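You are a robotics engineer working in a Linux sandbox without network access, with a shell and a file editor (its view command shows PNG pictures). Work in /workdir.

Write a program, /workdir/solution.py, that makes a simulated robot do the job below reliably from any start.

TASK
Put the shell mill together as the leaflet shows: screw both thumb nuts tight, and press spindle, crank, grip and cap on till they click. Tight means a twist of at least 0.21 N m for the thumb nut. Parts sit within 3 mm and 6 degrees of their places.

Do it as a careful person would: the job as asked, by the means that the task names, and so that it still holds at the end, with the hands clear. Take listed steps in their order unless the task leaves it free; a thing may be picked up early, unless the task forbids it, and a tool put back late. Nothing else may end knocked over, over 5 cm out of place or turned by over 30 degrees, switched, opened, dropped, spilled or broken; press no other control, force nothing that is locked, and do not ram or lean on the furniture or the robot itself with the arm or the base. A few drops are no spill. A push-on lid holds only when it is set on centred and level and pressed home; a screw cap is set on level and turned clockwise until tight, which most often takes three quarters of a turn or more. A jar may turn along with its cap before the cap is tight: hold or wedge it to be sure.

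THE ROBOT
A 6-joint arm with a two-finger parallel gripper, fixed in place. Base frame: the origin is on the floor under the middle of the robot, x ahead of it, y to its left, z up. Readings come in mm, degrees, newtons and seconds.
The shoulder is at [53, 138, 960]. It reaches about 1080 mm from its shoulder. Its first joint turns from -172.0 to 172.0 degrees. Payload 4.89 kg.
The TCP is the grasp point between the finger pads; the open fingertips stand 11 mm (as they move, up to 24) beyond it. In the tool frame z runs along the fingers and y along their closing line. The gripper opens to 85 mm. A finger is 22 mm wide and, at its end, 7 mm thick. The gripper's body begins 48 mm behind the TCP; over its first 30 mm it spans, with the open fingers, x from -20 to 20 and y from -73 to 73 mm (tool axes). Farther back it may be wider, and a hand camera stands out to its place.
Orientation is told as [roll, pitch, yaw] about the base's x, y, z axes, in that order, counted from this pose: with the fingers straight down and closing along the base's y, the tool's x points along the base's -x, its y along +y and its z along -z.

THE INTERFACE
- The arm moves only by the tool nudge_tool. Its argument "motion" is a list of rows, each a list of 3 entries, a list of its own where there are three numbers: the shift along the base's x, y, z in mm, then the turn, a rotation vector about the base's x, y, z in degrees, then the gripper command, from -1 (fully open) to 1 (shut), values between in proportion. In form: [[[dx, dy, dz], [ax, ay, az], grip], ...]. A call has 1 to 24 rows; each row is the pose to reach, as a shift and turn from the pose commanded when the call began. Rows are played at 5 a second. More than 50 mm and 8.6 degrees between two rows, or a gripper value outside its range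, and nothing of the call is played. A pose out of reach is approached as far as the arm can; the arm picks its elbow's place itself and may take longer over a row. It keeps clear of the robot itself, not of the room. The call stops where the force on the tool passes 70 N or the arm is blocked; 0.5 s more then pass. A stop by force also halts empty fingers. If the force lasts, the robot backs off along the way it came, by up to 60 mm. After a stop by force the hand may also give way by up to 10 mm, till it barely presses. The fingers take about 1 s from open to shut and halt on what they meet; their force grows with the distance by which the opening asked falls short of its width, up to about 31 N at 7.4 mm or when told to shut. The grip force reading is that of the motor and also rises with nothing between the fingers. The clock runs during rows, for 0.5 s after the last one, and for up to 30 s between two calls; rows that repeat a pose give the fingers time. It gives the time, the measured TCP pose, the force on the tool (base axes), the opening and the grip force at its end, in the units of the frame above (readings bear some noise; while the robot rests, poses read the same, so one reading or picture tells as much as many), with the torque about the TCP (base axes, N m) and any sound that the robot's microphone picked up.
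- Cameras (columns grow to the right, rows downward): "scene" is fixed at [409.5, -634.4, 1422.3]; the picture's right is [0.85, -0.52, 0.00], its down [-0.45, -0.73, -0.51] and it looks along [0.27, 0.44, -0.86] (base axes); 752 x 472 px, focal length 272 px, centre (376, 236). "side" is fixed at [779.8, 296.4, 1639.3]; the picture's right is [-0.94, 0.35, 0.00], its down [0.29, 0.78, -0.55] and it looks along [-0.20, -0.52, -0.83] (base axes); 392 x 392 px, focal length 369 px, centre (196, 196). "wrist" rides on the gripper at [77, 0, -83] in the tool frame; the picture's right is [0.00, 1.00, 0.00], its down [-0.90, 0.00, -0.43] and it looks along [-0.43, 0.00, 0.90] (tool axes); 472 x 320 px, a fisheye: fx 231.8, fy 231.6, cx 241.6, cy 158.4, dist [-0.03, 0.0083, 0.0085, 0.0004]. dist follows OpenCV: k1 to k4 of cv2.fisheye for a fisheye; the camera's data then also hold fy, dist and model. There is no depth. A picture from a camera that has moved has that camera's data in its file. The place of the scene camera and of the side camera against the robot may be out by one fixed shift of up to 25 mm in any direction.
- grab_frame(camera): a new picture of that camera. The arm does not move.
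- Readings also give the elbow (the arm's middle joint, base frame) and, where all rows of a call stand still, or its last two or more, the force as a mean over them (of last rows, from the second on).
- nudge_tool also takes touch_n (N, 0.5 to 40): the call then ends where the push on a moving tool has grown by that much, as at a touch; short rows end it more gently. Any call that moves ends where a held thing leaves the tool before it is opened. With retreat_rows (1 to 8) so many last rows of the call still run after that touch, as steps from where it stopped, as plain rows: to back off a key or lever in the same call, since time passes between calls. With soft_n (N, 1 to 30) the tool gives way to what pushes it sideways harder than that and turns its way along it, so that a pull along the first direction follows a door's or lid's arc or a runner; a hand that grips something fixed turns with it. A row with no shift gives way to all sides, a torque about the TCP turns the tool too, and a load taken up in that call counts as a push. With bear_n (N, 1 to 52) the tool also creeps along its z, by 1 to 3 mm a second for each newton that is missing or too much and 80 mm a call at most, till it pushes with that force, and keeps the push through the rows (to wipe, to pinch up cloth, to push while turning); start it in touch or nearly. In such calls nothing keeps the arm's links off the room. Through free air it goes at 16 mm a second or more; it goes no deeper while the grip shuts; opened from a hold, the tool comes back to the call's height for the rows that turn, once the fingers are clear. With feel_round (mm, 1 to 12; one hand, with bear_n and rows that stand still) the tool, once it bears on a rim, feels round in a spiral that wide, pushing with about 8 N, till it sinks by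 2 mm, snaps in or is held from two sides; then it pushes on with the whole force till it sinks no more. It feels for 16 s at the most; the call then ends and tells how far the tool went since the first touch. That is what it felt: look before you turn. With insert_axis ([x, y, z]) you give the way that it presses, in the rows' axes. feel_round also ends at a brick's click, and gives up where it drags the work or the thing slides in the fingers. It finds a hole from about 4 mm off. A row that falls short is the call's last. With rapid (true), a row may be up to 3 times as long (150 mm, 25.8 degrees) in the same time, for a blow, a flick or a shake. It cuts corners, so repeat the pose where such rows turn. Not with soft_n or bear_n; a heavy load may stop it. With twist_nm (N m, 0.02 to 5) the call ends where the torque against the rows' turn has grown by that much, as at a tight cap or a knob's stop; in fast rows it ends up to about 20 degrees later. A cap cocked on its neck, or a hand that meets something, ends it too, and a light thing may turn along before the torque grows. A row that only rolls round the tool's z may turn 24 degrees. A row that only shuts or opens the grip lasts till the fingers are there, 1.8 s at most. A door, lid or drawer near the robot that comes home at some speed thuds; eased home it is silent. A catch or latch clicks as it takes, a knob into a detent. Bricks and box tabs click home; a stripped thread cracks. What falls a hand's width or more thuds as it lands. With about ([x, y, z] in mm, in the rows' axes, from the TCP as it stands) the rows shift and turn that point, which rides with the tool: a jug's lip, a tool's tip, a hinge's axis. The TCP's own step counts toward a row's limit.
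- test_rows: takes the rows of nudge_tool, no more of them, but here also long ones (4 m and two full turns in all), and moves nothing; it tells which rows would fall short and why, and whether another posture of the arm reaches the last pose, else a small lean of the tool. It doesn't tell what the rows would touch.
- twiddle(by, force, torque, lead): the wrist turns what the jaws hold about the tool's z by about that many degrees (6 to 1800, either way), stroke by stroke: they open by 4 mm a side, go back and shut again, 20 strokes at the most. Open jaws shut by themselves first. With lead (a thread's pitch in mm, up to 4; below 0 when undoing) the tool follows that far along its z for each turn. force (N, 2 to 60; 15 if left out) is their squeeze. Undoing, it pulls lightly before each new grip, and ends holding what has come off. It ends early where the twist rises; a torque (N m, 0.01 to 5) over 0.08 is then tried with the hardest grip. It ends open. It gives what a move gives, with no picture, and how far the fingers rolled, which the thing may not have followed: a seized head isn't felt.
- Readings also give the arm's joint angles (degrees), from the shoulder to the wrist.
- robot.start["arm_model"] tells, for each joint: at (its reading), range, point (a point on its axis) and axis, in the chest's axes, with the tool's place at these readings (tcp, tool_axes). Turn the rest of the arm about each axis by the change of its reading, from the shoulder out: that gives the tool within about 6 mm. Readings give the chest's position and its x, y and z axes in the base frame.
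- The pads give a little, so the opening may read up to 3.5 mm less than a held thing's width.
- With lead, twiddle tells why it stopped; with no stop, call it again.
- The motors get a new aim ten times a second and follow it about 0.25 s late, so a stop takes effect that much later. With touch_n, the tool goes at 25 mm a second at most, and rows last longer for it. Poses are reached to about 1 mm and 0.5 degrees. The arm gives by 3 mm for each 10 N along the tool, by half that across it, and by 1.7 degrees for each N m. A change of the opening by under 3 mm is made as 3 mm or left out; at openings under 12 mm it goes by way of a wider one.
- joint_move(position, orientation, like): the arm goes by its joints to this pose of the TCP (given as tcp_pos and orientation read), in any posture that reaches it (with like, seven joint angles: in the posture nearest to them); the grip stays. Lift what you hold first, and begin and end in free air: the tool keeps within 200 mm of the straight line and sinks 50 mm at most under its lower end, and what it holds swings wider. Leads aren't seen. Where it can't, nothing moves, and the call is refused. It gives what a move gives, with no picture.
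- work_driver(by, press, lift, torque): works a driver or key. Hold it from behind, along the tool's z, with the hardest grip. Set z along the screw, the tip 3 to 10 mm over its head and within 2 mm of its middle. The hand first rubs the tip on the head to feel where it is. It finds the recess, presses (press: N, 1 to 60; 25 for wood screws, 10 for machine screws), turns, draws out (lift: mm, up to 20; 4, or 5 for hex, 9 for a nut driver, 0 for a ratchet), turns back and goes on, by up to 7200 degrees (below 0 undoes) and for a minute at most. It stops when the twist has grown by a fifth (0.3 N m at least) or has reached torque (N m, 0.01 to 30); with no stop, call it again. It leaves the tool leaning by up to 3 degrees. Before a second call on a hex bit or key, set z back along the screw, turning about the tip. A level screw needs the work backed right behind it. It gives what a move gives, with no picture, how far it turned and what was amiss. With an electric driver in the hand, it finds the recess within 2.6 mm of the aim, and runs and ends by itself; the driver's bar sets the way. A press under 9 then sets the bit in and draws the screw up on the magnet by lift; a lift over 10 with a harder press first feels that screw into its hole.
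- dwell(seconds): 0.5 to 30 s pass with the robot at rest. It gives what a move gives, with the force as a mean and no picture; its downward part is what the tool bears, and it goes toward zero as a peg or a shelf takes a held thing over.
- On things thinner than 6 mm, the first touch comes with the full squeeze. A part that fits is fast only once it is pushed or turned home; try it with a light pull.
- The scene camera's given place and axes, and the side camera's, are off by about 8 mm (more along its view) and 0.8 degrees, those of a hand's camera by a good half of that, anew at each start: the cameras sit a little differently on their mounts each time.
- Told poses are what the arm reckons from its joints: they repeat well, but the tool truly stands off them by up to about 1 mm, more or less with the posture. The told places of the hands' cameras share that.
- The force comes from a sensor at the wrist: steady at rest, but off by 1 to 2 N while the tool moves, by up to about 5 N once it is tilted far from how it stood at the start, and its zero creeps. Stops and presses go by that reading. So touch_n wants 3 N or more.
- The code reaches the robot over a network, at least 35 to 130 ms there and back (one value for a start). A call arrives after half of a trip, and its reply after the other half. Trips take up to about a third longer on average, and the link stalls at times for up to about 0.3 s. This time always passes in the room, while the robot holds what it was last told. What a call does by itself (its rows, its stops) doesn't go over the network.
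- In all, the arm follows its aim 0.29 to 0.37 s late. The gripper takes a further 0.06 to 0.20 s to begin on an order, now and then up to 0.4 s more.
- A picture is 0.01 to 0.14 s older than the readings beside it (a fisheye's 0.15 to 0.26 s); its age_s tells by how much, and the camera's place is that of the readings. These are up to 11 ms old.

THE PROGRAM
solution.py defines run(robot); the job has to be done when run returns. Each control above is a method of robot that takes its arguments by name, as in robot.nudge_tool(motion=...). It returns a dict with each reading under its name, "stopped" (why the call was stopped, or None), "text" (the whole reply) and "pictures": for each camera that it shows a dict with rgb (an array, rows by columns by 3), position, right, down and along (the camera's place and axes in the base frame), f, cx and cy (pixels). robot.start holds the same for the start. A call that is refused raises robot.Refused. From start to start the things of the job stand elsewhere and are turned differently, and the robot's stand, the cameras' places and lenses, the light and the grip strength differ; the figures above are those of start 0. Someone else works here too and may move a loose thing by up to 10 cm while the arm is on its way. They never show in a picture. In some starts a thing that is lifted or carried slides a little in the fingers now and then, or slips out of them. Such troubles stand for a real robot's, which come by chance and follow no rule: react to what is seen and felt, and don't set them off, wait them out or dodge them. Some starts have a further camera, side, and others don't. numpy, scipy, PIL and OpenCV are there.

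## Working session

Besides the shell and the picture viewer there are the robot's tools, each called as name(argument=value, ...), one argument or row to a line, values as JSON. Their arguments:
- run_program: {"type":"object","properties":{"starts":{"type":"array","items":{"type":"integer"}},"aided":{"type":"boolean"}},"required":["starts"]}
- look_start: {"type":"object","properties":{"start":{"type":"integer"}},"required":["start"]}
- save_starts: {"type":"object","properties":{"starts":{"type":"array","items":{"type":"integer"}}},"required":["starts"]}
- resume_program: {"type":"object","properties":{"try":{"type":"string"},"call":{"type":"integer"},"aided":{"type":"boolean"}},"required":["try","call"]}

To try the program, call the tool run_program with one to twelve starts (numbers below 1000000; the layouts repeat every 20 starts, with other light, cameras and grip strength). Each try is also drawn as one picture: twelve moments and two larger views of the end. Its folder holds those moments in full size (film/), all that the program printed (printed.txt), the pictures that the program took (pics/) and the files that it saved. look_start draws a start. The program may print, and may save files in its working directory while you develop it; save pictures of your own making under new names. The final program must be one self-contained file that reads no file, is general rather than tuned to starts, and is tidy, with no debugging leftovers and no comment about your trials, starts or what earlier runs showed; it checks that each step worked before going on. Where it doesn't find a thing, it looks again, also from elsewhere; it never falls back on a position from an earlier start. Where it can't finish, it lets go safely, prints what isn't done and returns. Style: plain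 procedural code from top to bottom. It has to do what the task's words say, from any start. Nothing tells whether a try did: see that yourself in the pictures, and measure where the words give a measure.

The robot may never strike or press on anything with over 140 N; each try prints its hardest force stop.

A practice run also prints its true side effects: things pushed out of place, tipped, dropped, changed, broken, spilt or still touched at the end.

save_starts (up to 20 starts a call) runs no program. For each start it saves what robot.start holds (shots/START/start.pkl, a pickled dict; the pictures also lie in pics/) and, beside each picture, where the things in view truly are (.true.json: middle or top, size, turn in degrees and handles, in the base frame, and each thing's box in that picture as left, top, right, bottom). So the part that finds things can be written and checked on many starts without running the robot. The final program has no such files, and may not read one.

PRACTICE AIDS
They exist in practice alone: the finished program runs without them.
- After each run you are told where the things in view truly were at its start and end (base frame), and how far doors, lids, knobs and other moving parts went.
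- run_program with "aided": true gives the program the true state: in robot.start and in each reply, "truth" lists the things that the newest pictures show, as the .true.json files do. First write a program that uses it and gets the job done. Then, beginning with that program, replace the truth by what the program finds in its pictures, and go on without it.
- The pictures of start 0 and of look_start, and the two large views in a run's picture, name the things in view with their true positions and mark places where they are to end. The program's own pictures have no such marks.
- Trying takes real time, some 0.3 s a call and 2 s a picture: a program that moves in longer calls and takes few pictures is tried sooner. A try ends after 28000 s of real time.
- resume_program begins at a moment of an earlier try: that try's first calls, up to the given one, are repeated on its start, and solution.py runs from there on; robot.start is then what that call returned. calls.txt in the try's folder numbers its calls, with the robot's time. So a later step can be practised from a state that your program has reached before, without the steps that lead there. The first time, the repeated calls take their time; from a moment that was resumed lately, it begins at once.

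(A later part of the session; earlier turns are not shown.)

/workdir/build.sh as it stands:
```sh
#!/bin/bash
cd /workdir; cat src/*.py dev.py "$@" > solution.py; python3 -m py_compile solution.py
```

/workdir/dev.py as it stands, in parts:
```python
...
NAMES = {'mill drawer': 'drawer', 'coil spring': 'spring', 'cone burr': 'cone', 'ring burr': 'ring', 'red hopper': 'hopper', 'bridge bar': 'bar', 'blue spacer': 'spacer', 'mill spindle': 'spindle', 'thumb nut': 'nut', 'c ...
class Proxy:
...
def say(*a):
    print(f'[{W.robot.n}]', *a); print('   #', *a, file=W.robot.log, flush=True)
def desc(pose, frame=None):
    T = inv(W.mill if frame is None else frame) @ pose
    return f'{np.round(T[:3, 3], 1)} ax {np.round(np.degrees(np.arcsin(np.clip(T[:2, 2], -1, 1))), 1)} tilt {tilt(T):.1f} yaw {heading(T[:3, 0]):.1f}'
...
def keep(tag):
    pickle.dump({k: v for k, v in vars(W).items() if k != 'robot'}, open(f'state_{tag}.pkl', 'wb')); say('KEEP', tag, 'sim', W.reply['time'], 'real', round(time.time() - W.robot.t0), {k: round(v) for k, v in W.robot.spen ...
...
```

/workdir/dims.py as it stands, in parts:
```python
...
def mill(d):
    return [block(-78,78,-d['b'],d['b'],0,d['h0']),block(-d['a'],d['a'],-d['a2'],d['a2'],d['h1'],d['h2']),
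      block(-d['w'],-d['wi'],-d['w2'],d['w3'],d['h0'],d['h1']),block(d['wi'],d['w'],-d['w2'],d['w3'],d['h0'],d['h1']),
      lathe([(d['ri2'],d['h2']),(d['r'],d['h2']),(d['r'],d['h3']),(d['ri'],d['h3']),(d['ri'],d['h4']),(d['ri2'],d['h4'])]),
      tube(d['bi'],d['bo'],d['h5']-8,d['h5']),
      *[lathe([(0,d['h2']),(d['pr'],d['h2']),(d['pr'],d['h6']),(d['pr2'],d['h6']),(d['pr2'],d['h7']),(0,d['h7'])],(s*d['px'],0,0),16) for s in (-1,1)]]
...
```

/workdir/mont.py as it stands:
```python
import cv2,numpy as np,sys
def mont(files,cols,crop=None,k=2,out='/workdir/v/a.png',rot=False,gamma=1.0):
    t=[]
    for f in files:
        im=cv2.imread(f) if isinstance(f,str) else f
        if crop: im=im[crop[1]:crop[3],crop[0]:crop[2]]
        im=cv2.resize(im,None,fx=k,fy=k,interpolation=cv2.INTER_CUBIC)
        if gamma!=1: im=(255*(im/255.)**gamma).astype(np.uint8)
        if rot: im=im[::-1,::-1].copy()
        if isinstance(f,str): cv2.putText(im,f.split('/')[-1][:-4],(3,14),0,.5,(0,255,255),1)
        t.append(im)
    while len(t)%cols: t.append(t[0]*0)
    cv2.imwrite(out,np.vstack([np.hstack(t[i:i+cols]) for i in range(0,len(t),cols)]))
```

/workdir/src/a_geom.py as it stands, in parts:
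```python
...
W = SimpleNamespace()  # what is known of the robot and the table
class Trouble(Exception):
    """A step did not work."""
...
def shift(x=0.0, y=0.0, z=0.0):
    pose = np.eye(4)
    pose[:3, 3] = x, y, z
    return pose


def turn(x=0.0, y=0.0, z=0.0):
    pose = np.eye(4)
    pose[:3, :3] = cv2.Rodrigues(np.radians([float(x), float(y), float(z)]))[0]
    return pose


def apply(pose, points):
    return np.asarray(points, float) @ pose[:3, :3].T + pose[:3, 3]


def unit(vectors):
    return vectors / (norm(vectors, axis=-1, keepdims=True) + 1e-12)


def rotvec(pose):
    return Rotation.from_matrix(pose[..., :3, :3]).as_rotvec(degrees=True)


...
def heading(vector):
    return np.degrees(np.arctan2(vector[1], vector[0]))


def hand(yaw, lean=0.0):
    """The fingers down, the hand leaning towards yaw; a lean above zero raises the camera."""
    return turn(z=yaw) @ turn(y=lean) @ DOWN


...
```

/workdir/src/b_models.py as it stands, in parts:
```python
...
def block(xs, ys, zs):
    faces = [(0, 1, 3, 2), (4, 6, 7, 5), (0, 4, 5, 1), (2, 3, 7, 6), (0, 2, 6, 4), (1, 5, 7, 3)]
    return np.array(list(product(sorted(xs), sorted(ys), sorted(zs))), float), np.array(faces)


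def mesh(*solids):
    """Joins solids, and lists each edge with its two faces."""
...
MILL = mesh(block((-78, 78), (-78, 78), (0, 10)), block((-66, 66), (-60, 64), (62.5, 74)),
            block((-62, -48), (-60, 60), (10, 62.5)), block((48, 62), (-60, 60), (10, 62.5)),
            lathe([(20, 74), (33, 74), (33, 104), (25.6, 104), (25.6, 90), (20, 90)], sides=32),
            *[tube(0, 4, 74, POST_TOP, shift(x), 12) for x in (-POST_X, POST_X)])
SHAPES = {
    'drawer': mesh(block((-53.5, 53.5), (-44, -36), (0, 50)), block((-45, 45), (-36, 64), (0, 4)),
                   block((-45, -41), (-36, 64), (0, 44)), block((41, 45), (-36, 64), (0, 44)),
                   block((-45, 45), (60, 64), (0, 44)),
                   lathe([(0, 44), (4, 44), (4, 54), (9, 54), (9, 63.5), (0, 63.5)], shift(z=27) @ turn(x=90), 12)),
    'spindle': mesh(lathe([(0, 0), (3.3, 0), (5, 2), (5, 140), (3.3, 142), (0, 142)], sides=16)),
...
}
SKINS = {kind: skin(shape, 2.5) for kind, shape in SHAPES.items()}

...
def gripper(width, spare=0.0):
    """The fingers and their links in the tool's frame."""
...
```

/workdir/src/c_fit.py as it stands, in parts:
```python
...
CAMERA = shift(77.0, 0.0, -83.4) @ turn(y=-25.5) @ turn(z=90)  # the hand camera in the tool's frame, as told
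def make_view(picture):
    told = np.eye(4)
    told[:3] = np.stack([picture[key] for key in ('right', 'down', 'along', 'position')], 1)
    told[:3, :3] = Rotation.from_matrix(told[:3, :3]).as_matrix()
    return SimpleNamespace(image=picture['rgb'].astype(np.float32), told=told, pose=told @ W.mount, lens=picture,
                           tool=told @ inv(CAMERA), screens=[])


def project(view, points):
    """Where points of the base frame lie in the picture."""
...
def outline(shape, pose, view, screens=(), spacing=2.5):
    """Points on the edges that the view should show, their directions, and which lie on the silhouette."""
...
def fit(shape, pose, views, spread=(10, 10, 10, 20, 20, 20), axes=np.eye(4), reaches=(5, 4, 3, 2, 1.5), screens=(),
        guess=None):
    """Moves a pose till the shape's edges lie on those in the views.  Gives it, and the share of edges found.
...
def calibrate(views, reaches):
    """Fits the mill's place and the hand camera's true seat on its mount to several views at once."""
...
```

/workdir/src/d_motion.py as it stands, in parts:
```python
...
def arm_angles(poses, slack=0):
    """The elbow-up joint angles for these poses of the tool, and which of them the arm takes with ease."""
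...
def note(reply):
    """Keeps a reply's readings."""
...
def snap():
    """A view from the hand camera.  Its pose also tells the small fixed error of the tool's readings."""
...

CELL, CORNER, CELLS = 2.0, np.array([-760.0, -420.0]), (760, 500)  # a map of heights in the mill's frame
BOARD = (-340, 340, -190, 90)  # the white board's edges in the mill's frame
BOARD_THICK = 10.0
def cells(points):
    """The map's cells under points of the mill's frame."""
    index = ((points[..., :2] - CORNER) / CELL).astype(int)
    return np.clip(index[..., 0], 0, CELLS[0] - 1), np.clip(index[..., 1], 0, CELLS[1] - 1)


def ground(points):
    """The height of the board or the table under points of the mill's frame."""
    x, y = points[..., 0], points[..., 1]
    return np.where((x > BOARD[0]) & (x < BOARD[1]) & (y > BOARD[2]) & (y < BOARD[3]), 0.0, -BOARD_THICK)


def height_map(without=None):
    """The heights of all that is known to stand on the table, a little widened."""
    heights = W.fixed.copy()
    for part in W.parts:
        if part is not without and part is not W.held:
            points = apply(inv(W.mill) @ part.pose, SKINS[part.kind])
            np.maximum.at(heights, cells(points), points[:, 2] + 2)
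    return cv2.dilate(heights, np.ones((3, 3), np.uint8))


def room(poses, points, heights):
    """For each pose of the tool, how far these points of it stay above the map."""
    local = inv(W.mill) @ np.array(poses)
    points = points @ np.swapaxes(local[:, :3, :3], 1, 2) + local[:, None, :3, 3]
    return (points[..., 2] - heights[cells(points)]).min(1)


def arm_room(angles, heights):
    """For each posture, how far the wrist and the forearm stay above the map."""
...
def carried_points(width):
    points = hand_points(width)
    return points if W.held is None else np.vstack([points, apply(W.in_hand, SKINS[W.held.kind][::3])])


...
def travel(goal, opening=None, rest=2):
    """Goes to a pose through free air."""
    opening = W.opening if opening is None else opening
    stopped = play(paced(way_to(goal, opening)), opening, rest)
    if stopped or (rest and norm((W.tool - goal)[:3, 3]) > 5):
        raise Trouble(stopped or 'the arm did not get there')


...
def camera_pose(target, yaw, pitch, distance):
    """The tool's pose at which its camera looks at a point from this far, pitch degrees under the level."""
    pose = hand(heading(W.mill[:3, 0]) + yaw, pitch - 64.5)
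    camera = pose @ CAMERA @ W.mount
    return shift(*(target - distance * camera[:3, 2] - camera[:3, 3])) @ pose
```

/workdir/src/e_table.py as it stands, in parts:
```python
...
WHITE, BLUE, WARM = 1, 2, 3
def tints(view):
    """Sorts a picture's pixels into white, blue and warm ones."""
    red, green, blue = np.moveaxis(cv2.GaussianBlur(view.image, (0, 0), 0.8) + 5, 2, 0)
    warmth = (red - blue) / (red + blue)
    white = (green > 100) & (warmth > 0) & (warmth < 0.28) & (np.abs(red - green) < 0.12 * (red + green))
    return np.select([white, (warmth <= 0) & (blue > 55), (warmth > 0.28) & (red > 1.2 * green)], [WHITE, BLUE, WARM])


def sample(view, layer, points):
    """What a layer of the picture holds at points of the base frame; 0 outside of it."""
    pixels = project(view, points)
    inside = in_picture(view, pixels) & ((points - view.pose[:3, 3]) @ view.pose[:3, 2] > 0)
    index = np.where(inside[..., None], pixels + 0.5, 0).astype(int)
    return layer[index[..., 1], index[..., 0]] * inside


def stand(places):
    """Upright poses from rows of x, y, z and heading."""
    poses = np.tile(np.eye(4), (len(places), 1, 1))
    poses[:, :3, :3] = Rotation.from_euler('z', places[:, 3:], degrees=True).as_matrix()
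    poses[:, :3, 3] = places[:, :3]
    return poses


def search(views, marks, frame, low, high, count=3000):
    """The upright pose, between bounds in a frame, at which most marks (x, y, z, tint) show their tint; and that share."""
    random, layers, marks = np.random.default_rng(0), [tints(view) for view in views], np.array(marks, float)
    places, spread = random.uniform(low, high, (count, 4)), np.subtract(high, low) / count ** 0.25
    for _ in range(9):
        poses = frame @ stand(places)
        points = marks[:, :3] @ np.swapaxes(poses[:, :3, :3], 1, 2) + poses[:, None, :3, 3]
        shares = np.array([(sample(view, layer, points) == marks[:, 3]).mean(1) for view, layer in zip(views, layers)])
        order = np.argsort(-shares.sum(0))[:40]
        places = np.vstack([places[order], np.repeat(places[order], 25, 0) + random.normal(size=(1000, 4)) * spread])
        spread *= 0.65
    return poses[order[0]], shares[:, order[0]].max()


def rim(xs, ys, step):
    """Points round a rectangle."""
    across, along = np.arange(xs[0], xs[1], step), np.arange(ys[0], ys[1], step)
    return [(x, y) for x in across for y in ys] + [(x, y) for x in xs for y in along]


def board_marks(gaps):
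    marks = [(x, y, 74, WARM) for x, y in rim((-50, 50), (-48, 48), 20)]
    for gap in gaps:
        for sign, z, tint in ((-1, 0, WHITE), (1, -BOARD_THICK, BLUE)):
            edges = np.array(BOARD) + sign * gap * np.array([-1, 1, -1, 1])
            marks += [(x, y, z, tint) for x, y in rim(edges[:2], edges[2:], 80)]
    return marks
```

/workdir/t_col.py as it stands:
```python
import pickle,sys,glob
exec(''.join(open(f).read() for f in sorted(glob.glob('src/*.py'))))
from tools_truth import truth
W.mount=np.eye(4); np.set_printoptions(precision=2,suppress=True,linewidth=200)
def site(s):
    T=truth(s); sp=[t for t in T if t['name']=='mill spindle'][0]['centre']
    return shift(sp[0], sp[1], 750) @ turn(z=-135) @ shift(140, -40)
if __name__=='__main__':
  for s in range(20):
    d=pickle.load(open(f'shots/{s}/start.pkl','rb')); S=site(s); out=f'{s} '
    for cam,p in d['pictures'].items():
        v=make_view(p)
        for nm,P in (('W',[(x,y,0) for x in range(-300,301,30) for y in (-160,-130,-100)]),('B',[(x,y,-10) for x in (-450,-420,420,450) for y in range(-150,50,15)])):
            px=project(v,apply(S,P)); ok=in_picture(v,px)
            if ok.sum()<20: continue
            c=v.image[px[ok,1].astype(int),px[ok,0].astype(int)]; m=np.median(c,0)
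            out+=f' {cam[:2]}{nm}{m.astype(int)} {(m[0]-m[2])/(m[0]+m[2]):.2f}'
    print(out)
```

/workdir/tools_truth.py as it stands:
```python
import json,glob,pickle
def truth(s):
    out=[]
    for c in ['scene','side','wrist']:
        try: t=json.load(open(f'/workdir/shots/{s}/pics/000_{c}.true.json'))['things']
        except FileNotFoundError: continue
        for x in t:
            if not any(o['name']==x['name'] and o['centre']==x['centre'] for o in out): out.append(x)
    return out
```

```bash
cd /workdir; python3 - <<'E'
s=open('src/d_motion.py').read()
s=s.replace("inv(W.mill)","inv(W.site)").replace("heading(W.mill[:3, 0])","heading(W.site[:3, 0])").replace("the mill's frame","the board's frame")
s=s.replace('''    return shift(*(target - distance * camera[:3, 2] - camera[:3, 3])) @ pose
''','''    return shift(*(target - distance * camera[:3, 2] - camera[:3, 3])) @ pose


def look(pose):
    travel(pose, rest=3)
    return snap()


def viewpoint(target, distance, pitch, taken=(), without=None):
    """The handiest pose from which the camera sees a point at about this pitch, well apart from the views taken."""
    choices = np.array(list(product(range(0, 360, 30), (45, 55, 65, 78, 90), (1, 1.3))), float)
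    poses = np.array([camera_pose(target, yaw, slope, distance * far) for yaw, slope, far in choices])
    eyes = (poses @ CAMERA)[:, :3, 3]
    angles, easy = arm_angles(poses)
    heights = height_map()
    wide = cv2.dilate(heights, np.ones((9, 9), np.uint8))
    easy &= (room(poses, carried_points(W.width), wide) > 12) & (arm_room(angles, heights) > 8)
    rays = apply(inv(W.site), target + (eyes - target)[:, None] * np.linspace(0.12, 1, 40)[:, None])
    blocked = np.any(rays[..., 2] < cv2.dilate(height_map(without), np.ones((7, 7), np.uint8))[cells(rays)], 1)
    costs = np.abs(angles - W.angles).max(1) / 12 + np.abs(choices[:, 1] - pitch) / 4 + 20 * choices[:, 2] + 30 * blocked
    costs += np.clip(50 - angles[:, 2], 0, None) / 4 + np.clip(np.abs(angles[:, 5]) - 110, 0, None) / 10
    for view in taken:
        costs += 25 * (unit(eyes - target) @ unit(view.pose[:3, 3] - target) > np.cos(np.radians(32)))
    if not easy.any():
        raise Trouble('there is no place to look from')
    return poses[np.argmin(np.where(easy, costs, np.inf))]
''')
open('src/d_motion.py','w').write(s)
s=open('dev.py').read()
s=s.replace("W.mill","W.site").replace("'mill')","'site')")
open('dev.py','w').write(s)
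s=open('src/b_models.py').read()
s=s.replace("SKINS = {","SHAPES['mill'] = MILL\nSKINS = {")
open('src/b_models.py','w').write(s)
E
cat > collect.py <<'E'
BOARD_SHAPE = mesh(block(BOARD[:2], BOARD[2:], (-BOARD_THICK, 0)))
def slim(v, **k):
    return dict(lens={a: b for a, b in v.lens.items()}, width=W.width, truth=W.robot.truth, **k)
def run(robot):
    W.robot, W.arm, W.chest = Proxy(robot), robot.start['arm_model'], shift(*robot.start['chest position'])
    W.bias, W.mount, W.opening, W.parts, W.held = np.zeros(3), np.eye(4), 85.0, [], None
    note(robot.start); W.aim = W.tool
    print('wall', time.time())
    views = [make_view(p) for p in robot.start['pictures'].values()]
    W.site, share = search(views, board_marks([25]), np.eye(4), (100, -800, 600, -200), (900, 800, 900, 20), 30000)
    data = {'site0': W.site, 'over': [], 'survey': [], 'cal': [], 'close': []}
    W.fixed = np.full(CELLS, 300, np.float32)
    views = []
    for x, y, pitch in ((-90, -60, 75), (90, 90, 52)):
        views.append(look(camera_pose(apply(W.site, (x, y, 0)), 90, pitch, 440 / np.sin(np.radians(pitch))))); data['over'].append(slim(views[-1]))
    W.site, share = search(views, board_marks([7, 18]), W.site, (-40, -40, -40, -5), (40, 40, 40, 5))
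    W.site, share2 = fit(BOARD_SHAPE, W.site, views, (20, 20, 20, .01, .01, 3), reaches=(4, 3, 2, 1.5))
    W.mill, share3 = fit(MILL, W.site, views, (20, 20, 5, .01, .01, 5), reaches=(5, 4, 3, 2, 1.5))
    truth = {(t['name'], tuple(t['centre'])): t for t in robot.start['truth'] + sum([d['truth'] for d in data['over']], [])}.values()
    say('board', W.site[:3, 3], heading(W.site[:3, 0]), share, share2, 'mill', desc(W.mill), share3, [t['centre'] for t in truth if t['name'] == 'mill box'])
    data['site'] = W.site
    grid = np.stack(np.meshgrid(*[CORNER[i] + CELL * (np.arange(CELLS[i]) + .5) for i in range(2)], indexing='ij'), -1)
    base = ground(grid).astype(np.float32)
    leaf = [t for t in truth if 'leaflet' in t['name']][0]
    L = apply(inv(shift(*leaf['centre']) @ turn(z=leaf['yaw'])) @ W.site, np.dstack([grid, grid[..., :1] * 0]))
    base = np.maximum(base, np.where(abs(L[..., 0]) < 220, 260 - 2.76 * np.maximum(abs(L[..., 1]) - 6, 0), -10)).astype(np.float32)
    base[abs(grid[..., 0]) > 430] = 65
    W.parts = [SimpleNamespace(kind='mill', name='mill', pose=W.mill)]
    W.fixed = np.maximum(base, 150)
    try:
        for x in range(-480, 301, 130):
            data['survey'].append(slim(look(W.site @ shift(x + 77, -50, 227) @ hand(0))))
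        for x in range(480, -301, -130):
            data['survey'].append(slim(look(W.site @ shift(x - 77, -50, 227) @ hand(180))))
        views = []
        for yaw, pitch, d in ((180, 70, 235), (150, 45, 230), (90, 40, 230), (30, 45, 230), (0, 70, 235), (90, 90, 235)):
            views.append(look(camera_pose(apply(W.mill, (0, 0, 100)), yaw, pitch, d))); data['cal'].append(slim(views[-1]))
        say('cal', calibrate(views, (12, 10, 8, 6, 4, 3, 2, 1.5, 1.5)), desc(W.mill), W.mount[:3, 3], rotvec(W.mount), W.bias)
        data['mount'], data['mill'] = W.mount, W.mill
        W.fixed = base
        things = []
        for d in data['survey'][::-1]:
            for t in d['truth']:
                if t['name'] in NAMES and sum(o['name'] == t['name'] for o in things) < 1 + (t['name'] == 'thumb nut') and all(norm(np.subtract(o['centre'], t['centre'])) > 12 for o in things): things.append(t)
        for t in things:
            k = NAMES[t['name']]; mid = apply(inv(W.site), t['centre'])
            r = {'drawer': 85, 'crank': 62, 'bar': 68, 'hopper': 45, 'spindle': 26}.get(k, 22)
            W.fixed = np.where(norm(grid - mid[:2], axis=2) < r, np.maximum(W.fixed, mid[2] + {'spindle': 72, 'drawer': 35}.get(k, 25)), W.fixed).astype(np.float32)
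        for t in sorted(things, key=lambda t: apply(inv(W.site), t['centre'])[0]):
            k = NAMES[t['name']]; views = []
            if k == 'spindle': continue
            for pitch in (88, 50):
                views.append(look(viewpoint(np.array(t['centre'], float), 165 + .45 * max(SHAPES[k].size), pitch, views)))
                data['close'].append(slim(views[-1], kind=k, centre=t['centre']))
    finally:
        pickle.dump(data, open('data.pkl', 'wb')); keep('end')
        print('wall', time.time())
E
./build.sh collect.py
```

```text
(no output)
```

run_program(
  starts=[20,21,22],
  aided=true,
)

```text
start 20: the program crashed; ended at 8 s after 4 calls; force stops 0; side effects: none; picture: runs/015_start20/film.png
truly, at the start (base frame, mm): mill drawer middle [698.0, 65.0, 775.0], turned -24.0 degrees; coil spring middle [531.0, -45.0, 756.0], turned -64.0 degrees; cone burr middle [493.0, -138.0, 764.0], turned 164.0 degrees; ring burr middle [891.0, -71.0, 751.0], turned 67.0 degrees; red hopper middle [460.0, -382.0, 773.0], turned -135.0 degrees; bridge bar middle [210.0, -409.0, 752.0], turned -62.0 degrees; blue spacer middle [355.0, -536.0, 762.0], turned 47.0 degrees; mill spindle middle [679.0, -184.0, 821.0], turned -135.0 degrees; thumb nut middle [432.0, -459.0, 757.0], turned -161.0 degrees; thumb nut middle [259.0, -284.0, 757.0], turned -122.0 degrees; crank arm middle [345.0, -265.0, 761.0], turned -87.0 degrees; crank grip middle [306.0, -396.0, 764.0], turned -146.0 degrees; spindle cap middle [818.0, -12.0, 749.0], turned 119.0 degrees
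truly, at the end (base frame, mm): mill drawer middle [698.0, 65.0, 775.0], turned -24.0 degrees; coil spring middle [531.0, -45.0, 756.0], turned -64.0 degrees; cone burr middle [493.0, -138.0, 764.0], turned 164.0 degrees; ring burr middle [891.0, -71.0, 751.0], turned 67.0 degrees; red hopper middle [460.0, -382.0, 773.0], turned -135.0 degrees; bridge bar middle [210.0, -409.0, 752.0], turned -62.0 degrees; blue spacer middle [355.0, -536.0, 762.0], turned 47.0 degrees; mill spindle middle [679.0, -184.0, 821.0], turned -135.0 degrees; thumb nut middle [432.0, -459.0, 757.0], turned -161.0 degrees; thumb nut middle [259.0, -284.0, 757.0], turned -122.0 degrees; crank arm middle [345.0, -265.0, 761.0], turned -87.0 degrees; crank grip middle [306.0, -396.0, 764.0], turned -146.0 degrees; spindle cap middle [818.0, -12.0, 749.0], turned 119.0 degrees; mill box middle [552.0, -255.0, 839.0], turned -135.0 degrees; white board middle [516.0, -219.0, 759.0], turned -135.0 degrees
wall 1798331797.5078137
[4] board [ 546.93 -256.86  743.99] -134.6184624676633 0.7661290322580645 0.743855248842681 mill [-2.1  0.6  1. ] ax [-0.  0.] tilt 0.0 yaw -0.1 0.7358888725612012 [[552.0, -255.0, 839.0]]
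Traceback (most recent call last):
  File "solution.py", line 791, in run
    leaf = [t for t in truth if 'leaflet' in t['name']][0]
           ~~~~~~~~~~~~~~~~~~~~~~~~~~~~~~~~~~~~~~~~~~~~^^^
IndexError: list index out of range

start 21: the program crashed; ended at 8 s after 4 calls; force stops 0; side effects: none; picture: runs/015_start21/film.png
truly, at the start (base frame, mm): mill drawer middle [661.0, -111.0, 772.0], turned -23.0 degrees; coil spring middle [378.0, -187.0, 756.0], turned 75.0 degrees; cone burr middle [438.0, -174.0, 764.0], turned -63.0 degrees; ring burr middle [496.0, -55.0, 761.0], turned -95.0 degrees; red hopper middle [298.0, -576.0, 773.0], turned 70.0 degrees; bridge bar middle [240.0, -474.0, 755.0], turned -135.0 degrees; blue spacer middle [158.0, -661.0, 749.0], turned 132.0 degrees; mill spindle middle [537.0, -325.0, 821.0], turned -135.0 degrees; thumb nut middle [144.0, -634.0, 747.0], turned 51.0 degrees; thumb nut middle [188.0, -557.0, 757.0], turned -152.0 degrees; crank arm middle [156.0, -373.0, 756.0], turned -86.0 degrees; crank grip middle [110.0, -568.0, 764.0], turned 140.0 degrees; spindle cap middle [360.0, -282.0, 758.0], turned 74.0 degrees; mill box middle [410.0, -396.0, 839.0], turned -135.0 degrees; white board middle [375.0, -361.0, 759.0], turned -135.0 degrees
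truly, at the end (base frame, mm): mill drawer middle [661.0, -111.0, 772.0], turned -23.0 degrees; coil spring middle [378.0, -187.0, 756.0], turned 75.0 degrees; cone burr middle [438.0, -174.0, 764.0], turned -63.0 degrees; ring burr middle [496.0, -55.0, 761.0], turned -95.0 degrees; red hopper middle [298.0, -576.0, 773.0], turned 70.0 degrees; bridge bar middle [240.0, -474.0, 755.0], turned -135.0 degrees; blue spacer middle [158.0, -661.0, 749.0], turned 132.0 degrees; mill spindle middle [537.0, -325.0, 821.0], turned -135.0 degrees; thumb nut middle [144.0, -634.0, 747.0], turned 51.0 degrees; thumb nut middle [188.0, -557.0, 757.0], turned -152.0 degrees; crank arm middle [156.0, -373.0, 756.0], turned -86.0 degrees; crank grip middle [110.0, -568.0, 764.0], turned 140.0 degrees; spindle cap middle [360.0, -282.0, 758.0], turned 74.0 degrees; mill box middle [410.0, -396.0, 839.0], turned -135.0 degrees; white board middle [375.0, -361.0, 759.0], turned -135.0 degrees
wall 1798331797.484788
[4] board [ 409.98 -396.28  747.22] -135.20751782042046 0.8064516129032258 0.6761679969193133 mill [-0.5 -0.6  0.9] ax [-0.  0.] tilt 0.0 yaw -0.1 0.7428362264816792 [[410.0, -396.0, 839.0]]
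Traceback (most recent call last):
  File "solution.py", line 791, in run
    leaf = [t for t in truth if 'leaflet' in t['name']][0]
           ~~~~~~~~~~~~~~~~~~~~~~~~~~~~~~~~~~~~~~~~~~~~^^^
IndexError: list index out of range

start 22: the program crashed; ended at 8 s after 4 calls; force stops 0; side effects: none; picture: runs/015_start22/film.png
truly, at the start (base frame, mm): mill drawer middle [699.0, -251.0, 775.0], turned -136.0 degrees; coil spring middle [801.0, -396.0, 746.0], turned -24.0 degrees; cone burr middle [532.0, -253.0, 764.0], turned 67.0 degrees; ring burr middle [441.0, -321.0, 761.0], turned 127.0 degrees; red hopper middle [443.0, -680.0, 773.0], turned 35.0 degrees; bridge bar middle [245.0, -708.0, 755.0], turned 128.0 degrees; blue spacer middle [341.0, -642.0, 762.0], turned -58.0 degrees; mill spindle middle [643.0, -431.0, 821.0], turned -135.0 degrees; thumb nut middle [388.0, -612.0, 757.0], turned 100.0 degrees; thumb nut middle [318.0, -782.0, 757.0], turned -59.0 degrees; crank arm middle [287.0, -494.0, 761.0], turned -100.0 degrees; crank grip middle [178.0, -590.0, 764.0], turned -13.0 degrees; spindle cap middle [842.0, -274.0, 749.0], turned -41.0 degrees
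truly, at the end (base frame, mm): mill drawer middle [699.0, -251.0, 775.0], turned -136.0 degrees; coil spring middle [801.0, -396.0, 746.0], turned -24.0 degrees; cone burr middle [532.0, -253.0, 764.0], turned 67.0 degrees; ring burr middle [441.0, -321.0, 761.0], turned 127.0 degrees; red hopper middle [443.0, -680.0, 773.0], turned 35.0 degrees; bridge bar middle [245.0, -708.0, 755.0], turned 128.0 degrees; blue spacer middle [341.0, -642.0, 762.0], turned -58.0 degrees; mill spindle middle [643.0, -431.0, 821.0], turned -135.0 degrees; thumb nut middle [388.0, -612.0, 757.0], turned 100.0 degrees; thumb nut middle [318.0, -782.0, 757.0], turned -59.0 degrees; crank arm middle [287.0, -494.0, 761.0], turned -100.0 degrees; crank grip middle [178.0, -590.0, 764.0], turned -13.0 degrees; spindle cap middle [842.0, -274.0, 749.0], turned -41.0 degrees; mill box middle [516.0, -502.0, 839.0], turned -135.0 degrees; white board middle [481.0, -467.0, 759.0], turned -135.0 degrees
wall 1798331797.5620432
[4] board [ 512.62 -500.54  751.76] -135.16040061364976 0.7338709677419355 0.7000057488397883 mill [ 0.9 -0.6  2.2] ax [-0. -0.] tilt 0.0 yaw -0.0 0.697397405591803 [[516.0, -502.0, 839.0]]
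Traceback (most recent call last):
  File "solution.py", line 791, in run
    leaf = [t for t in truth if 'leaflet' in t['name']][0]
           ~~~~~~~~~~~~~~~~~~~~~~~~~~~~~~~~~~~~~~~~~~~~^^^
IndexError: list index out of range
```

```bash
cd /workdir; ls runs/015_start20/pics; cat runs/015_start20/pics/*1_wrist.json | head -c 900; python3 - <<'E'
import glob
from mont import mont
f=[p for s in (20,21,22) for p in sorted(glob.glob(f'/workdir/runs/015_start{s}/pics/*_wrist.png'))[-2:]]
mont(f,2,k=1.4)
E
cat leaf.py | head -30
```

```text
000_scene.json
000_scene.png
000_side.json
000_side.png
000_wrist.json
000_wrist.png
003_wrist.json
003_wrist.png
005_wrist.json
005_wrist.png
from base import *; from cam import *
Z = np.array([0, 0, 1.]); c = np.array([754., -458, 740]); U = rz(-142) @ [1, 0, 0]; V = rz(-52) @ [1, 0, 0]
up = (96*V + 265*Z); up /= np.linalg.norm(up)
o=c-96*V
rows=[]
k=4
for r,(idx,s0) in enumerate((((0,1,2,3,4),255),((9,8,7,6,5),172),((10,11,12,13,14),92))):
    t=[]
    for i,u in zip(idx,(-160,-80,0,80,160)):
        pic,_=pickle.load(open(f'runs/004_start0/leaf{i}.pkl','rb'))
        t.append(rect(pic,o+up*s0+U*(u-46),U/k,-up/k,92*k,92*k))
    rows.append(np.hstack(t))
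cv2.imwrite('v/a.png',np.vstack(rows)[:,:,::-1])cat: 'runs/015_start20/pics/*1_wrist.json': No such file or directory
```

View /workdir/v/a.png

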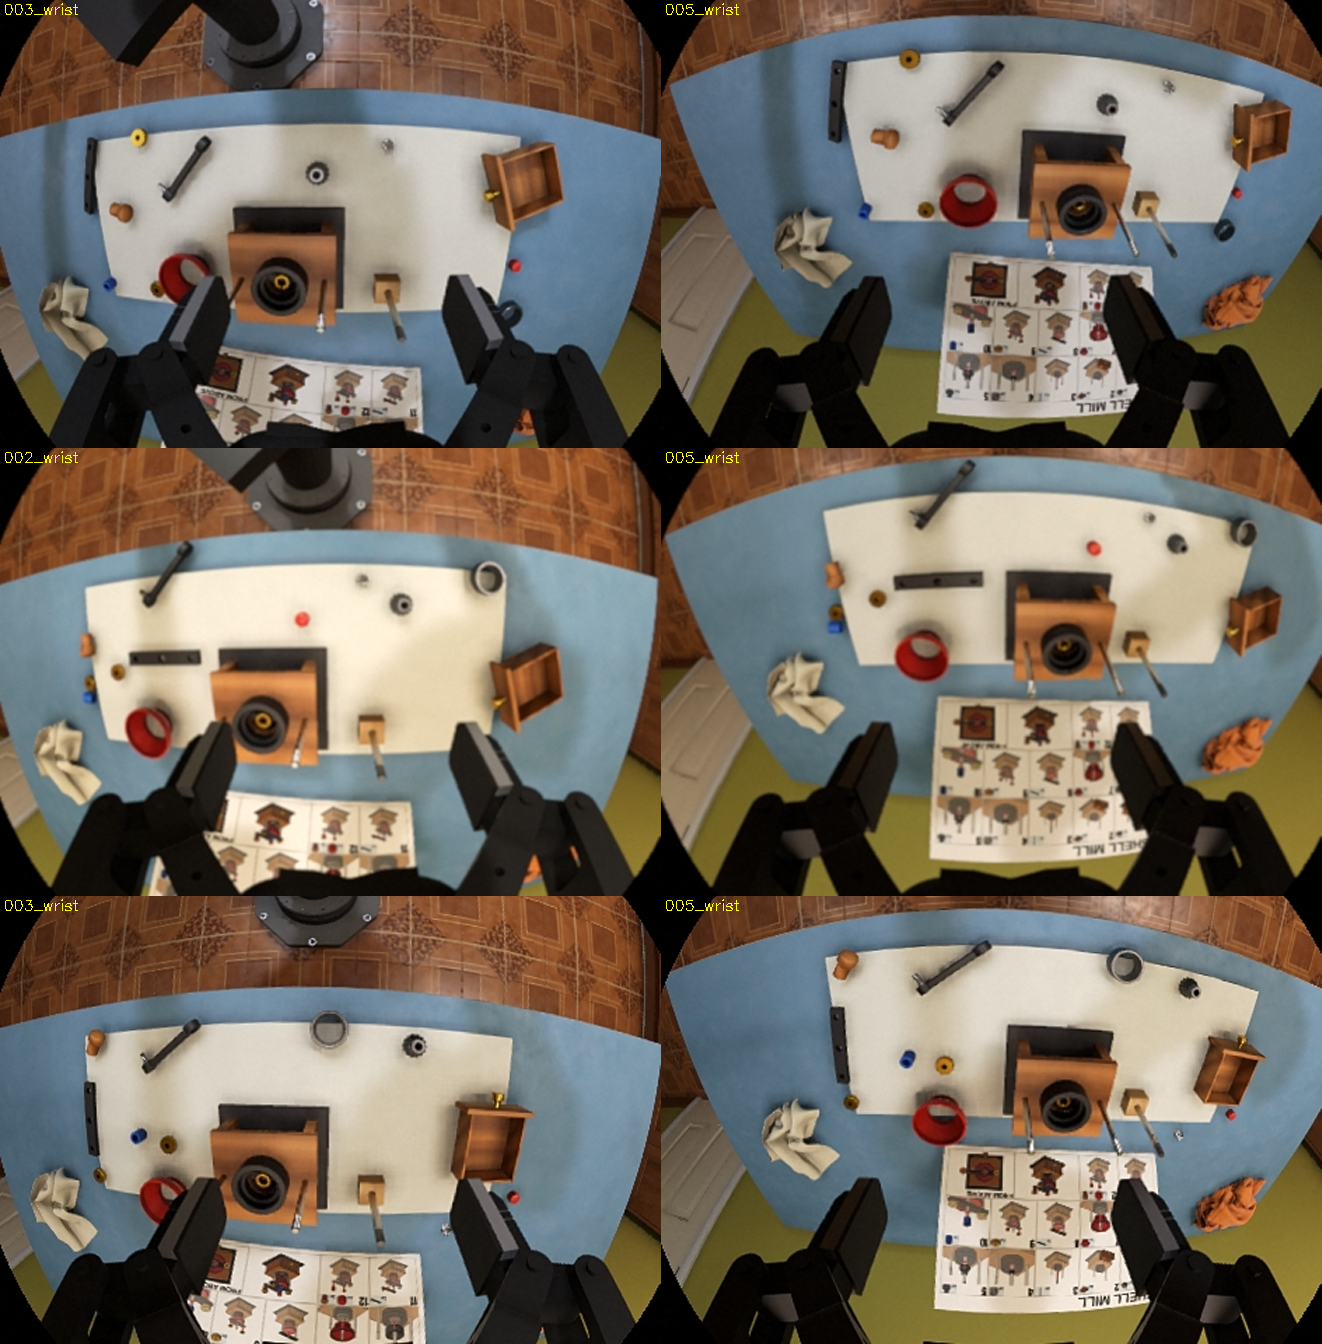

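```bash
cd /workdir; cat >> src/e_table.py <<'E'


def leaflet_marks():
    """Its white margin, and the blue table round its foot."""
    half, deep, high = LEAFLET.size / [2, 2, 1]
    slope = [(x, -deep * (1 - z / high), z, WHITE) for x, z in rim((6 - half, half - 6), (6, high - 6), 30)]
    foot = [(x, -deep - gap, 0, BLUE) for x in np.linspace(-half, half, 12) for gap in (6, 14)]
    return slope + foot + [(x, y - deep, 0, BLUE) for x in (-half - 12, half + 12) for y in (0, 20, 40, 60)]
E
python3 - <<'E'
s=open('/workdir/src/b_models.py').read()
s=s.replace("SHAPES = {","""corners, faces = block((-210, 210), (-96, 96), (0, 265))
LEAFLET = mesh((corners * np.where(corners[:, 2:] > 0, [1, 0.01, 1], 1), faces))
SHAPES = {""")
open('/workdir/src/b_models.py','w').write(s)
E
cat > t_leaf.py <<'E'
from t_col import *
import json,time
def load(f):
    j=json.load(open(f[:-4]+'.json')); j['rgb']=cv2.imread(f)[:,:,::-1]; v=make_view(j); v.screens=[(mesh(*gripper(85, 1.0), block((-22, 22), (-75, 75), (-70, -44))), v.tool)]; return v
for s in (20,21,22):
    S=site(s%20); views=[load(f) for f in sorted(glob.glob(f'runs/015_start{s}/pics/*_wrist.png'))[-2:]]
    pose,share=search(views,leaflet_marks(),S,(-250,170,-10,-30),(250,450,-10,30),8000)
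    T=inv(S)@pose; print(T[:3,3],heading(T[:3,0]),share)
    pose,share=fit(LEAFLET,pose,views,(15,15,2,.01,.01,5),reaches=(8,6,4,3,2))
    T=inv(S)@pose; print(T[:3,3],heading(T[:3,0]),share,[(apply(inv(S),t['centre']),t['yaw']+135) for t in truth(s%20) if 'leaflet' in t['name']])
    im=views[1].image.astype(np.uint8)[:,:,::-1].copy()
    for p in project(views[1],outline(LEAFLET,pose,views[1])[0]): cv2.circle(im,(int(p[0]),int(p[1])),0,(0,0,255))
    cv2.imwrite(f'v/l{s}.png',im)
E
python3 t_leaf.py
```

```text
[  6.02 282.96 -10.  ] -8.524647121225598 0.7948717948717948
[  1.77 287.24 -12.84] -6.124972136477288 0.8923968668744992 []
[ -1.57 273.51 -10.  ] -3.285404568021217 0.8717948717948718
[ -2.07 281.3  -11.81] -3.339171957475536 0.820312327414215 [(array([ -1.41, 277.59, 123.  ]), -3.0)]
[-18.4  267.03 -10.  ] -2.9801144889648543 0.7948717948717948
[-22.48 269.4  -10.32] -2.7431885440340613 0.7628229443299737 []
```

```bash
cd /workdir; python3 - <<'E'
s=open('src/e_table.py').read()
a=s.index('def search('); b=s.index('def rim(')
s=s[:a]+'''def search(views, marks, frame, low, high, batches=3):
    """The upright pose, between bounds in a frame, at which most marks (x, y, z, tint) show their tint; and that share."""
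    random, layers, marks = np.random.default_rng(0), [tints(view) for view in views], np.array(marks, float)
    best, spread = np.zeros((0, 4)), np.subtract(high, low) / (1000 * batches) ** 0.25
    for number in range(-batches, 9):
        if number < 0:
            places = np.vstack([best, random.uniform(low, high, (1000, 4))])
        else:
            places = np.vstack([best, np.repeat(best, 25, 0) + random.normal(size=(1000, 4)) * spread * 0.65 ** number])
        poses = frame @ stand(places)
        points = marks[:, :3] @ np.swapaxes(poses[:, :3, :3], 1, 2) + poses[:, None, :3, 3]
        shares = np.array([(sample(view, layer, points) == marks[:, 3]).mean(1) for view, layer in zip(views, layers)])
        order = np.argsort(-shares.sum(0))[:40]
        best = places[order]
    return poses[order[0]], shares[:, order[0]].max()


'''+s[b:]
open('src/e_table.py','w').write(s)
s=open('collect.py').read()
s=s.replace("(900, 800, 900, 20), 30000)","(900, 800, 900, 20), 30)")
s=s.replace("(90, 90, 52)","(60, 160, 48)")
s=s.replace("""    leaf = [t for t in truth if 'leaflet' in t['name']][0]
    L = apply(inv(shift(*leaf['centre']) @ turn(z=leaf['yaw'])) @ W.site""","""    leaf, share = search(views, leaflet_marks(), W.site, (-250, 170, -10, -30), (250, 450, -10, 30), 8)
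    leaf, share2 = fit(LEAFLET, leaf, views, (15, 15, 2, .01, .01, 5), reaches=(8, 6, 4, 3, 2)); say('leaf', desc(leaf), share, share2); data['leaf'] = leaf
    L = apply(inv(leaf) @ W.site""")
open('collect.py','w').write(s)
E
./build.sh collect.py; (while true; do free -m | sed -n 2p; sleep 20; done > /tmp/mem.txt &) 
```

```text
(no output)
```

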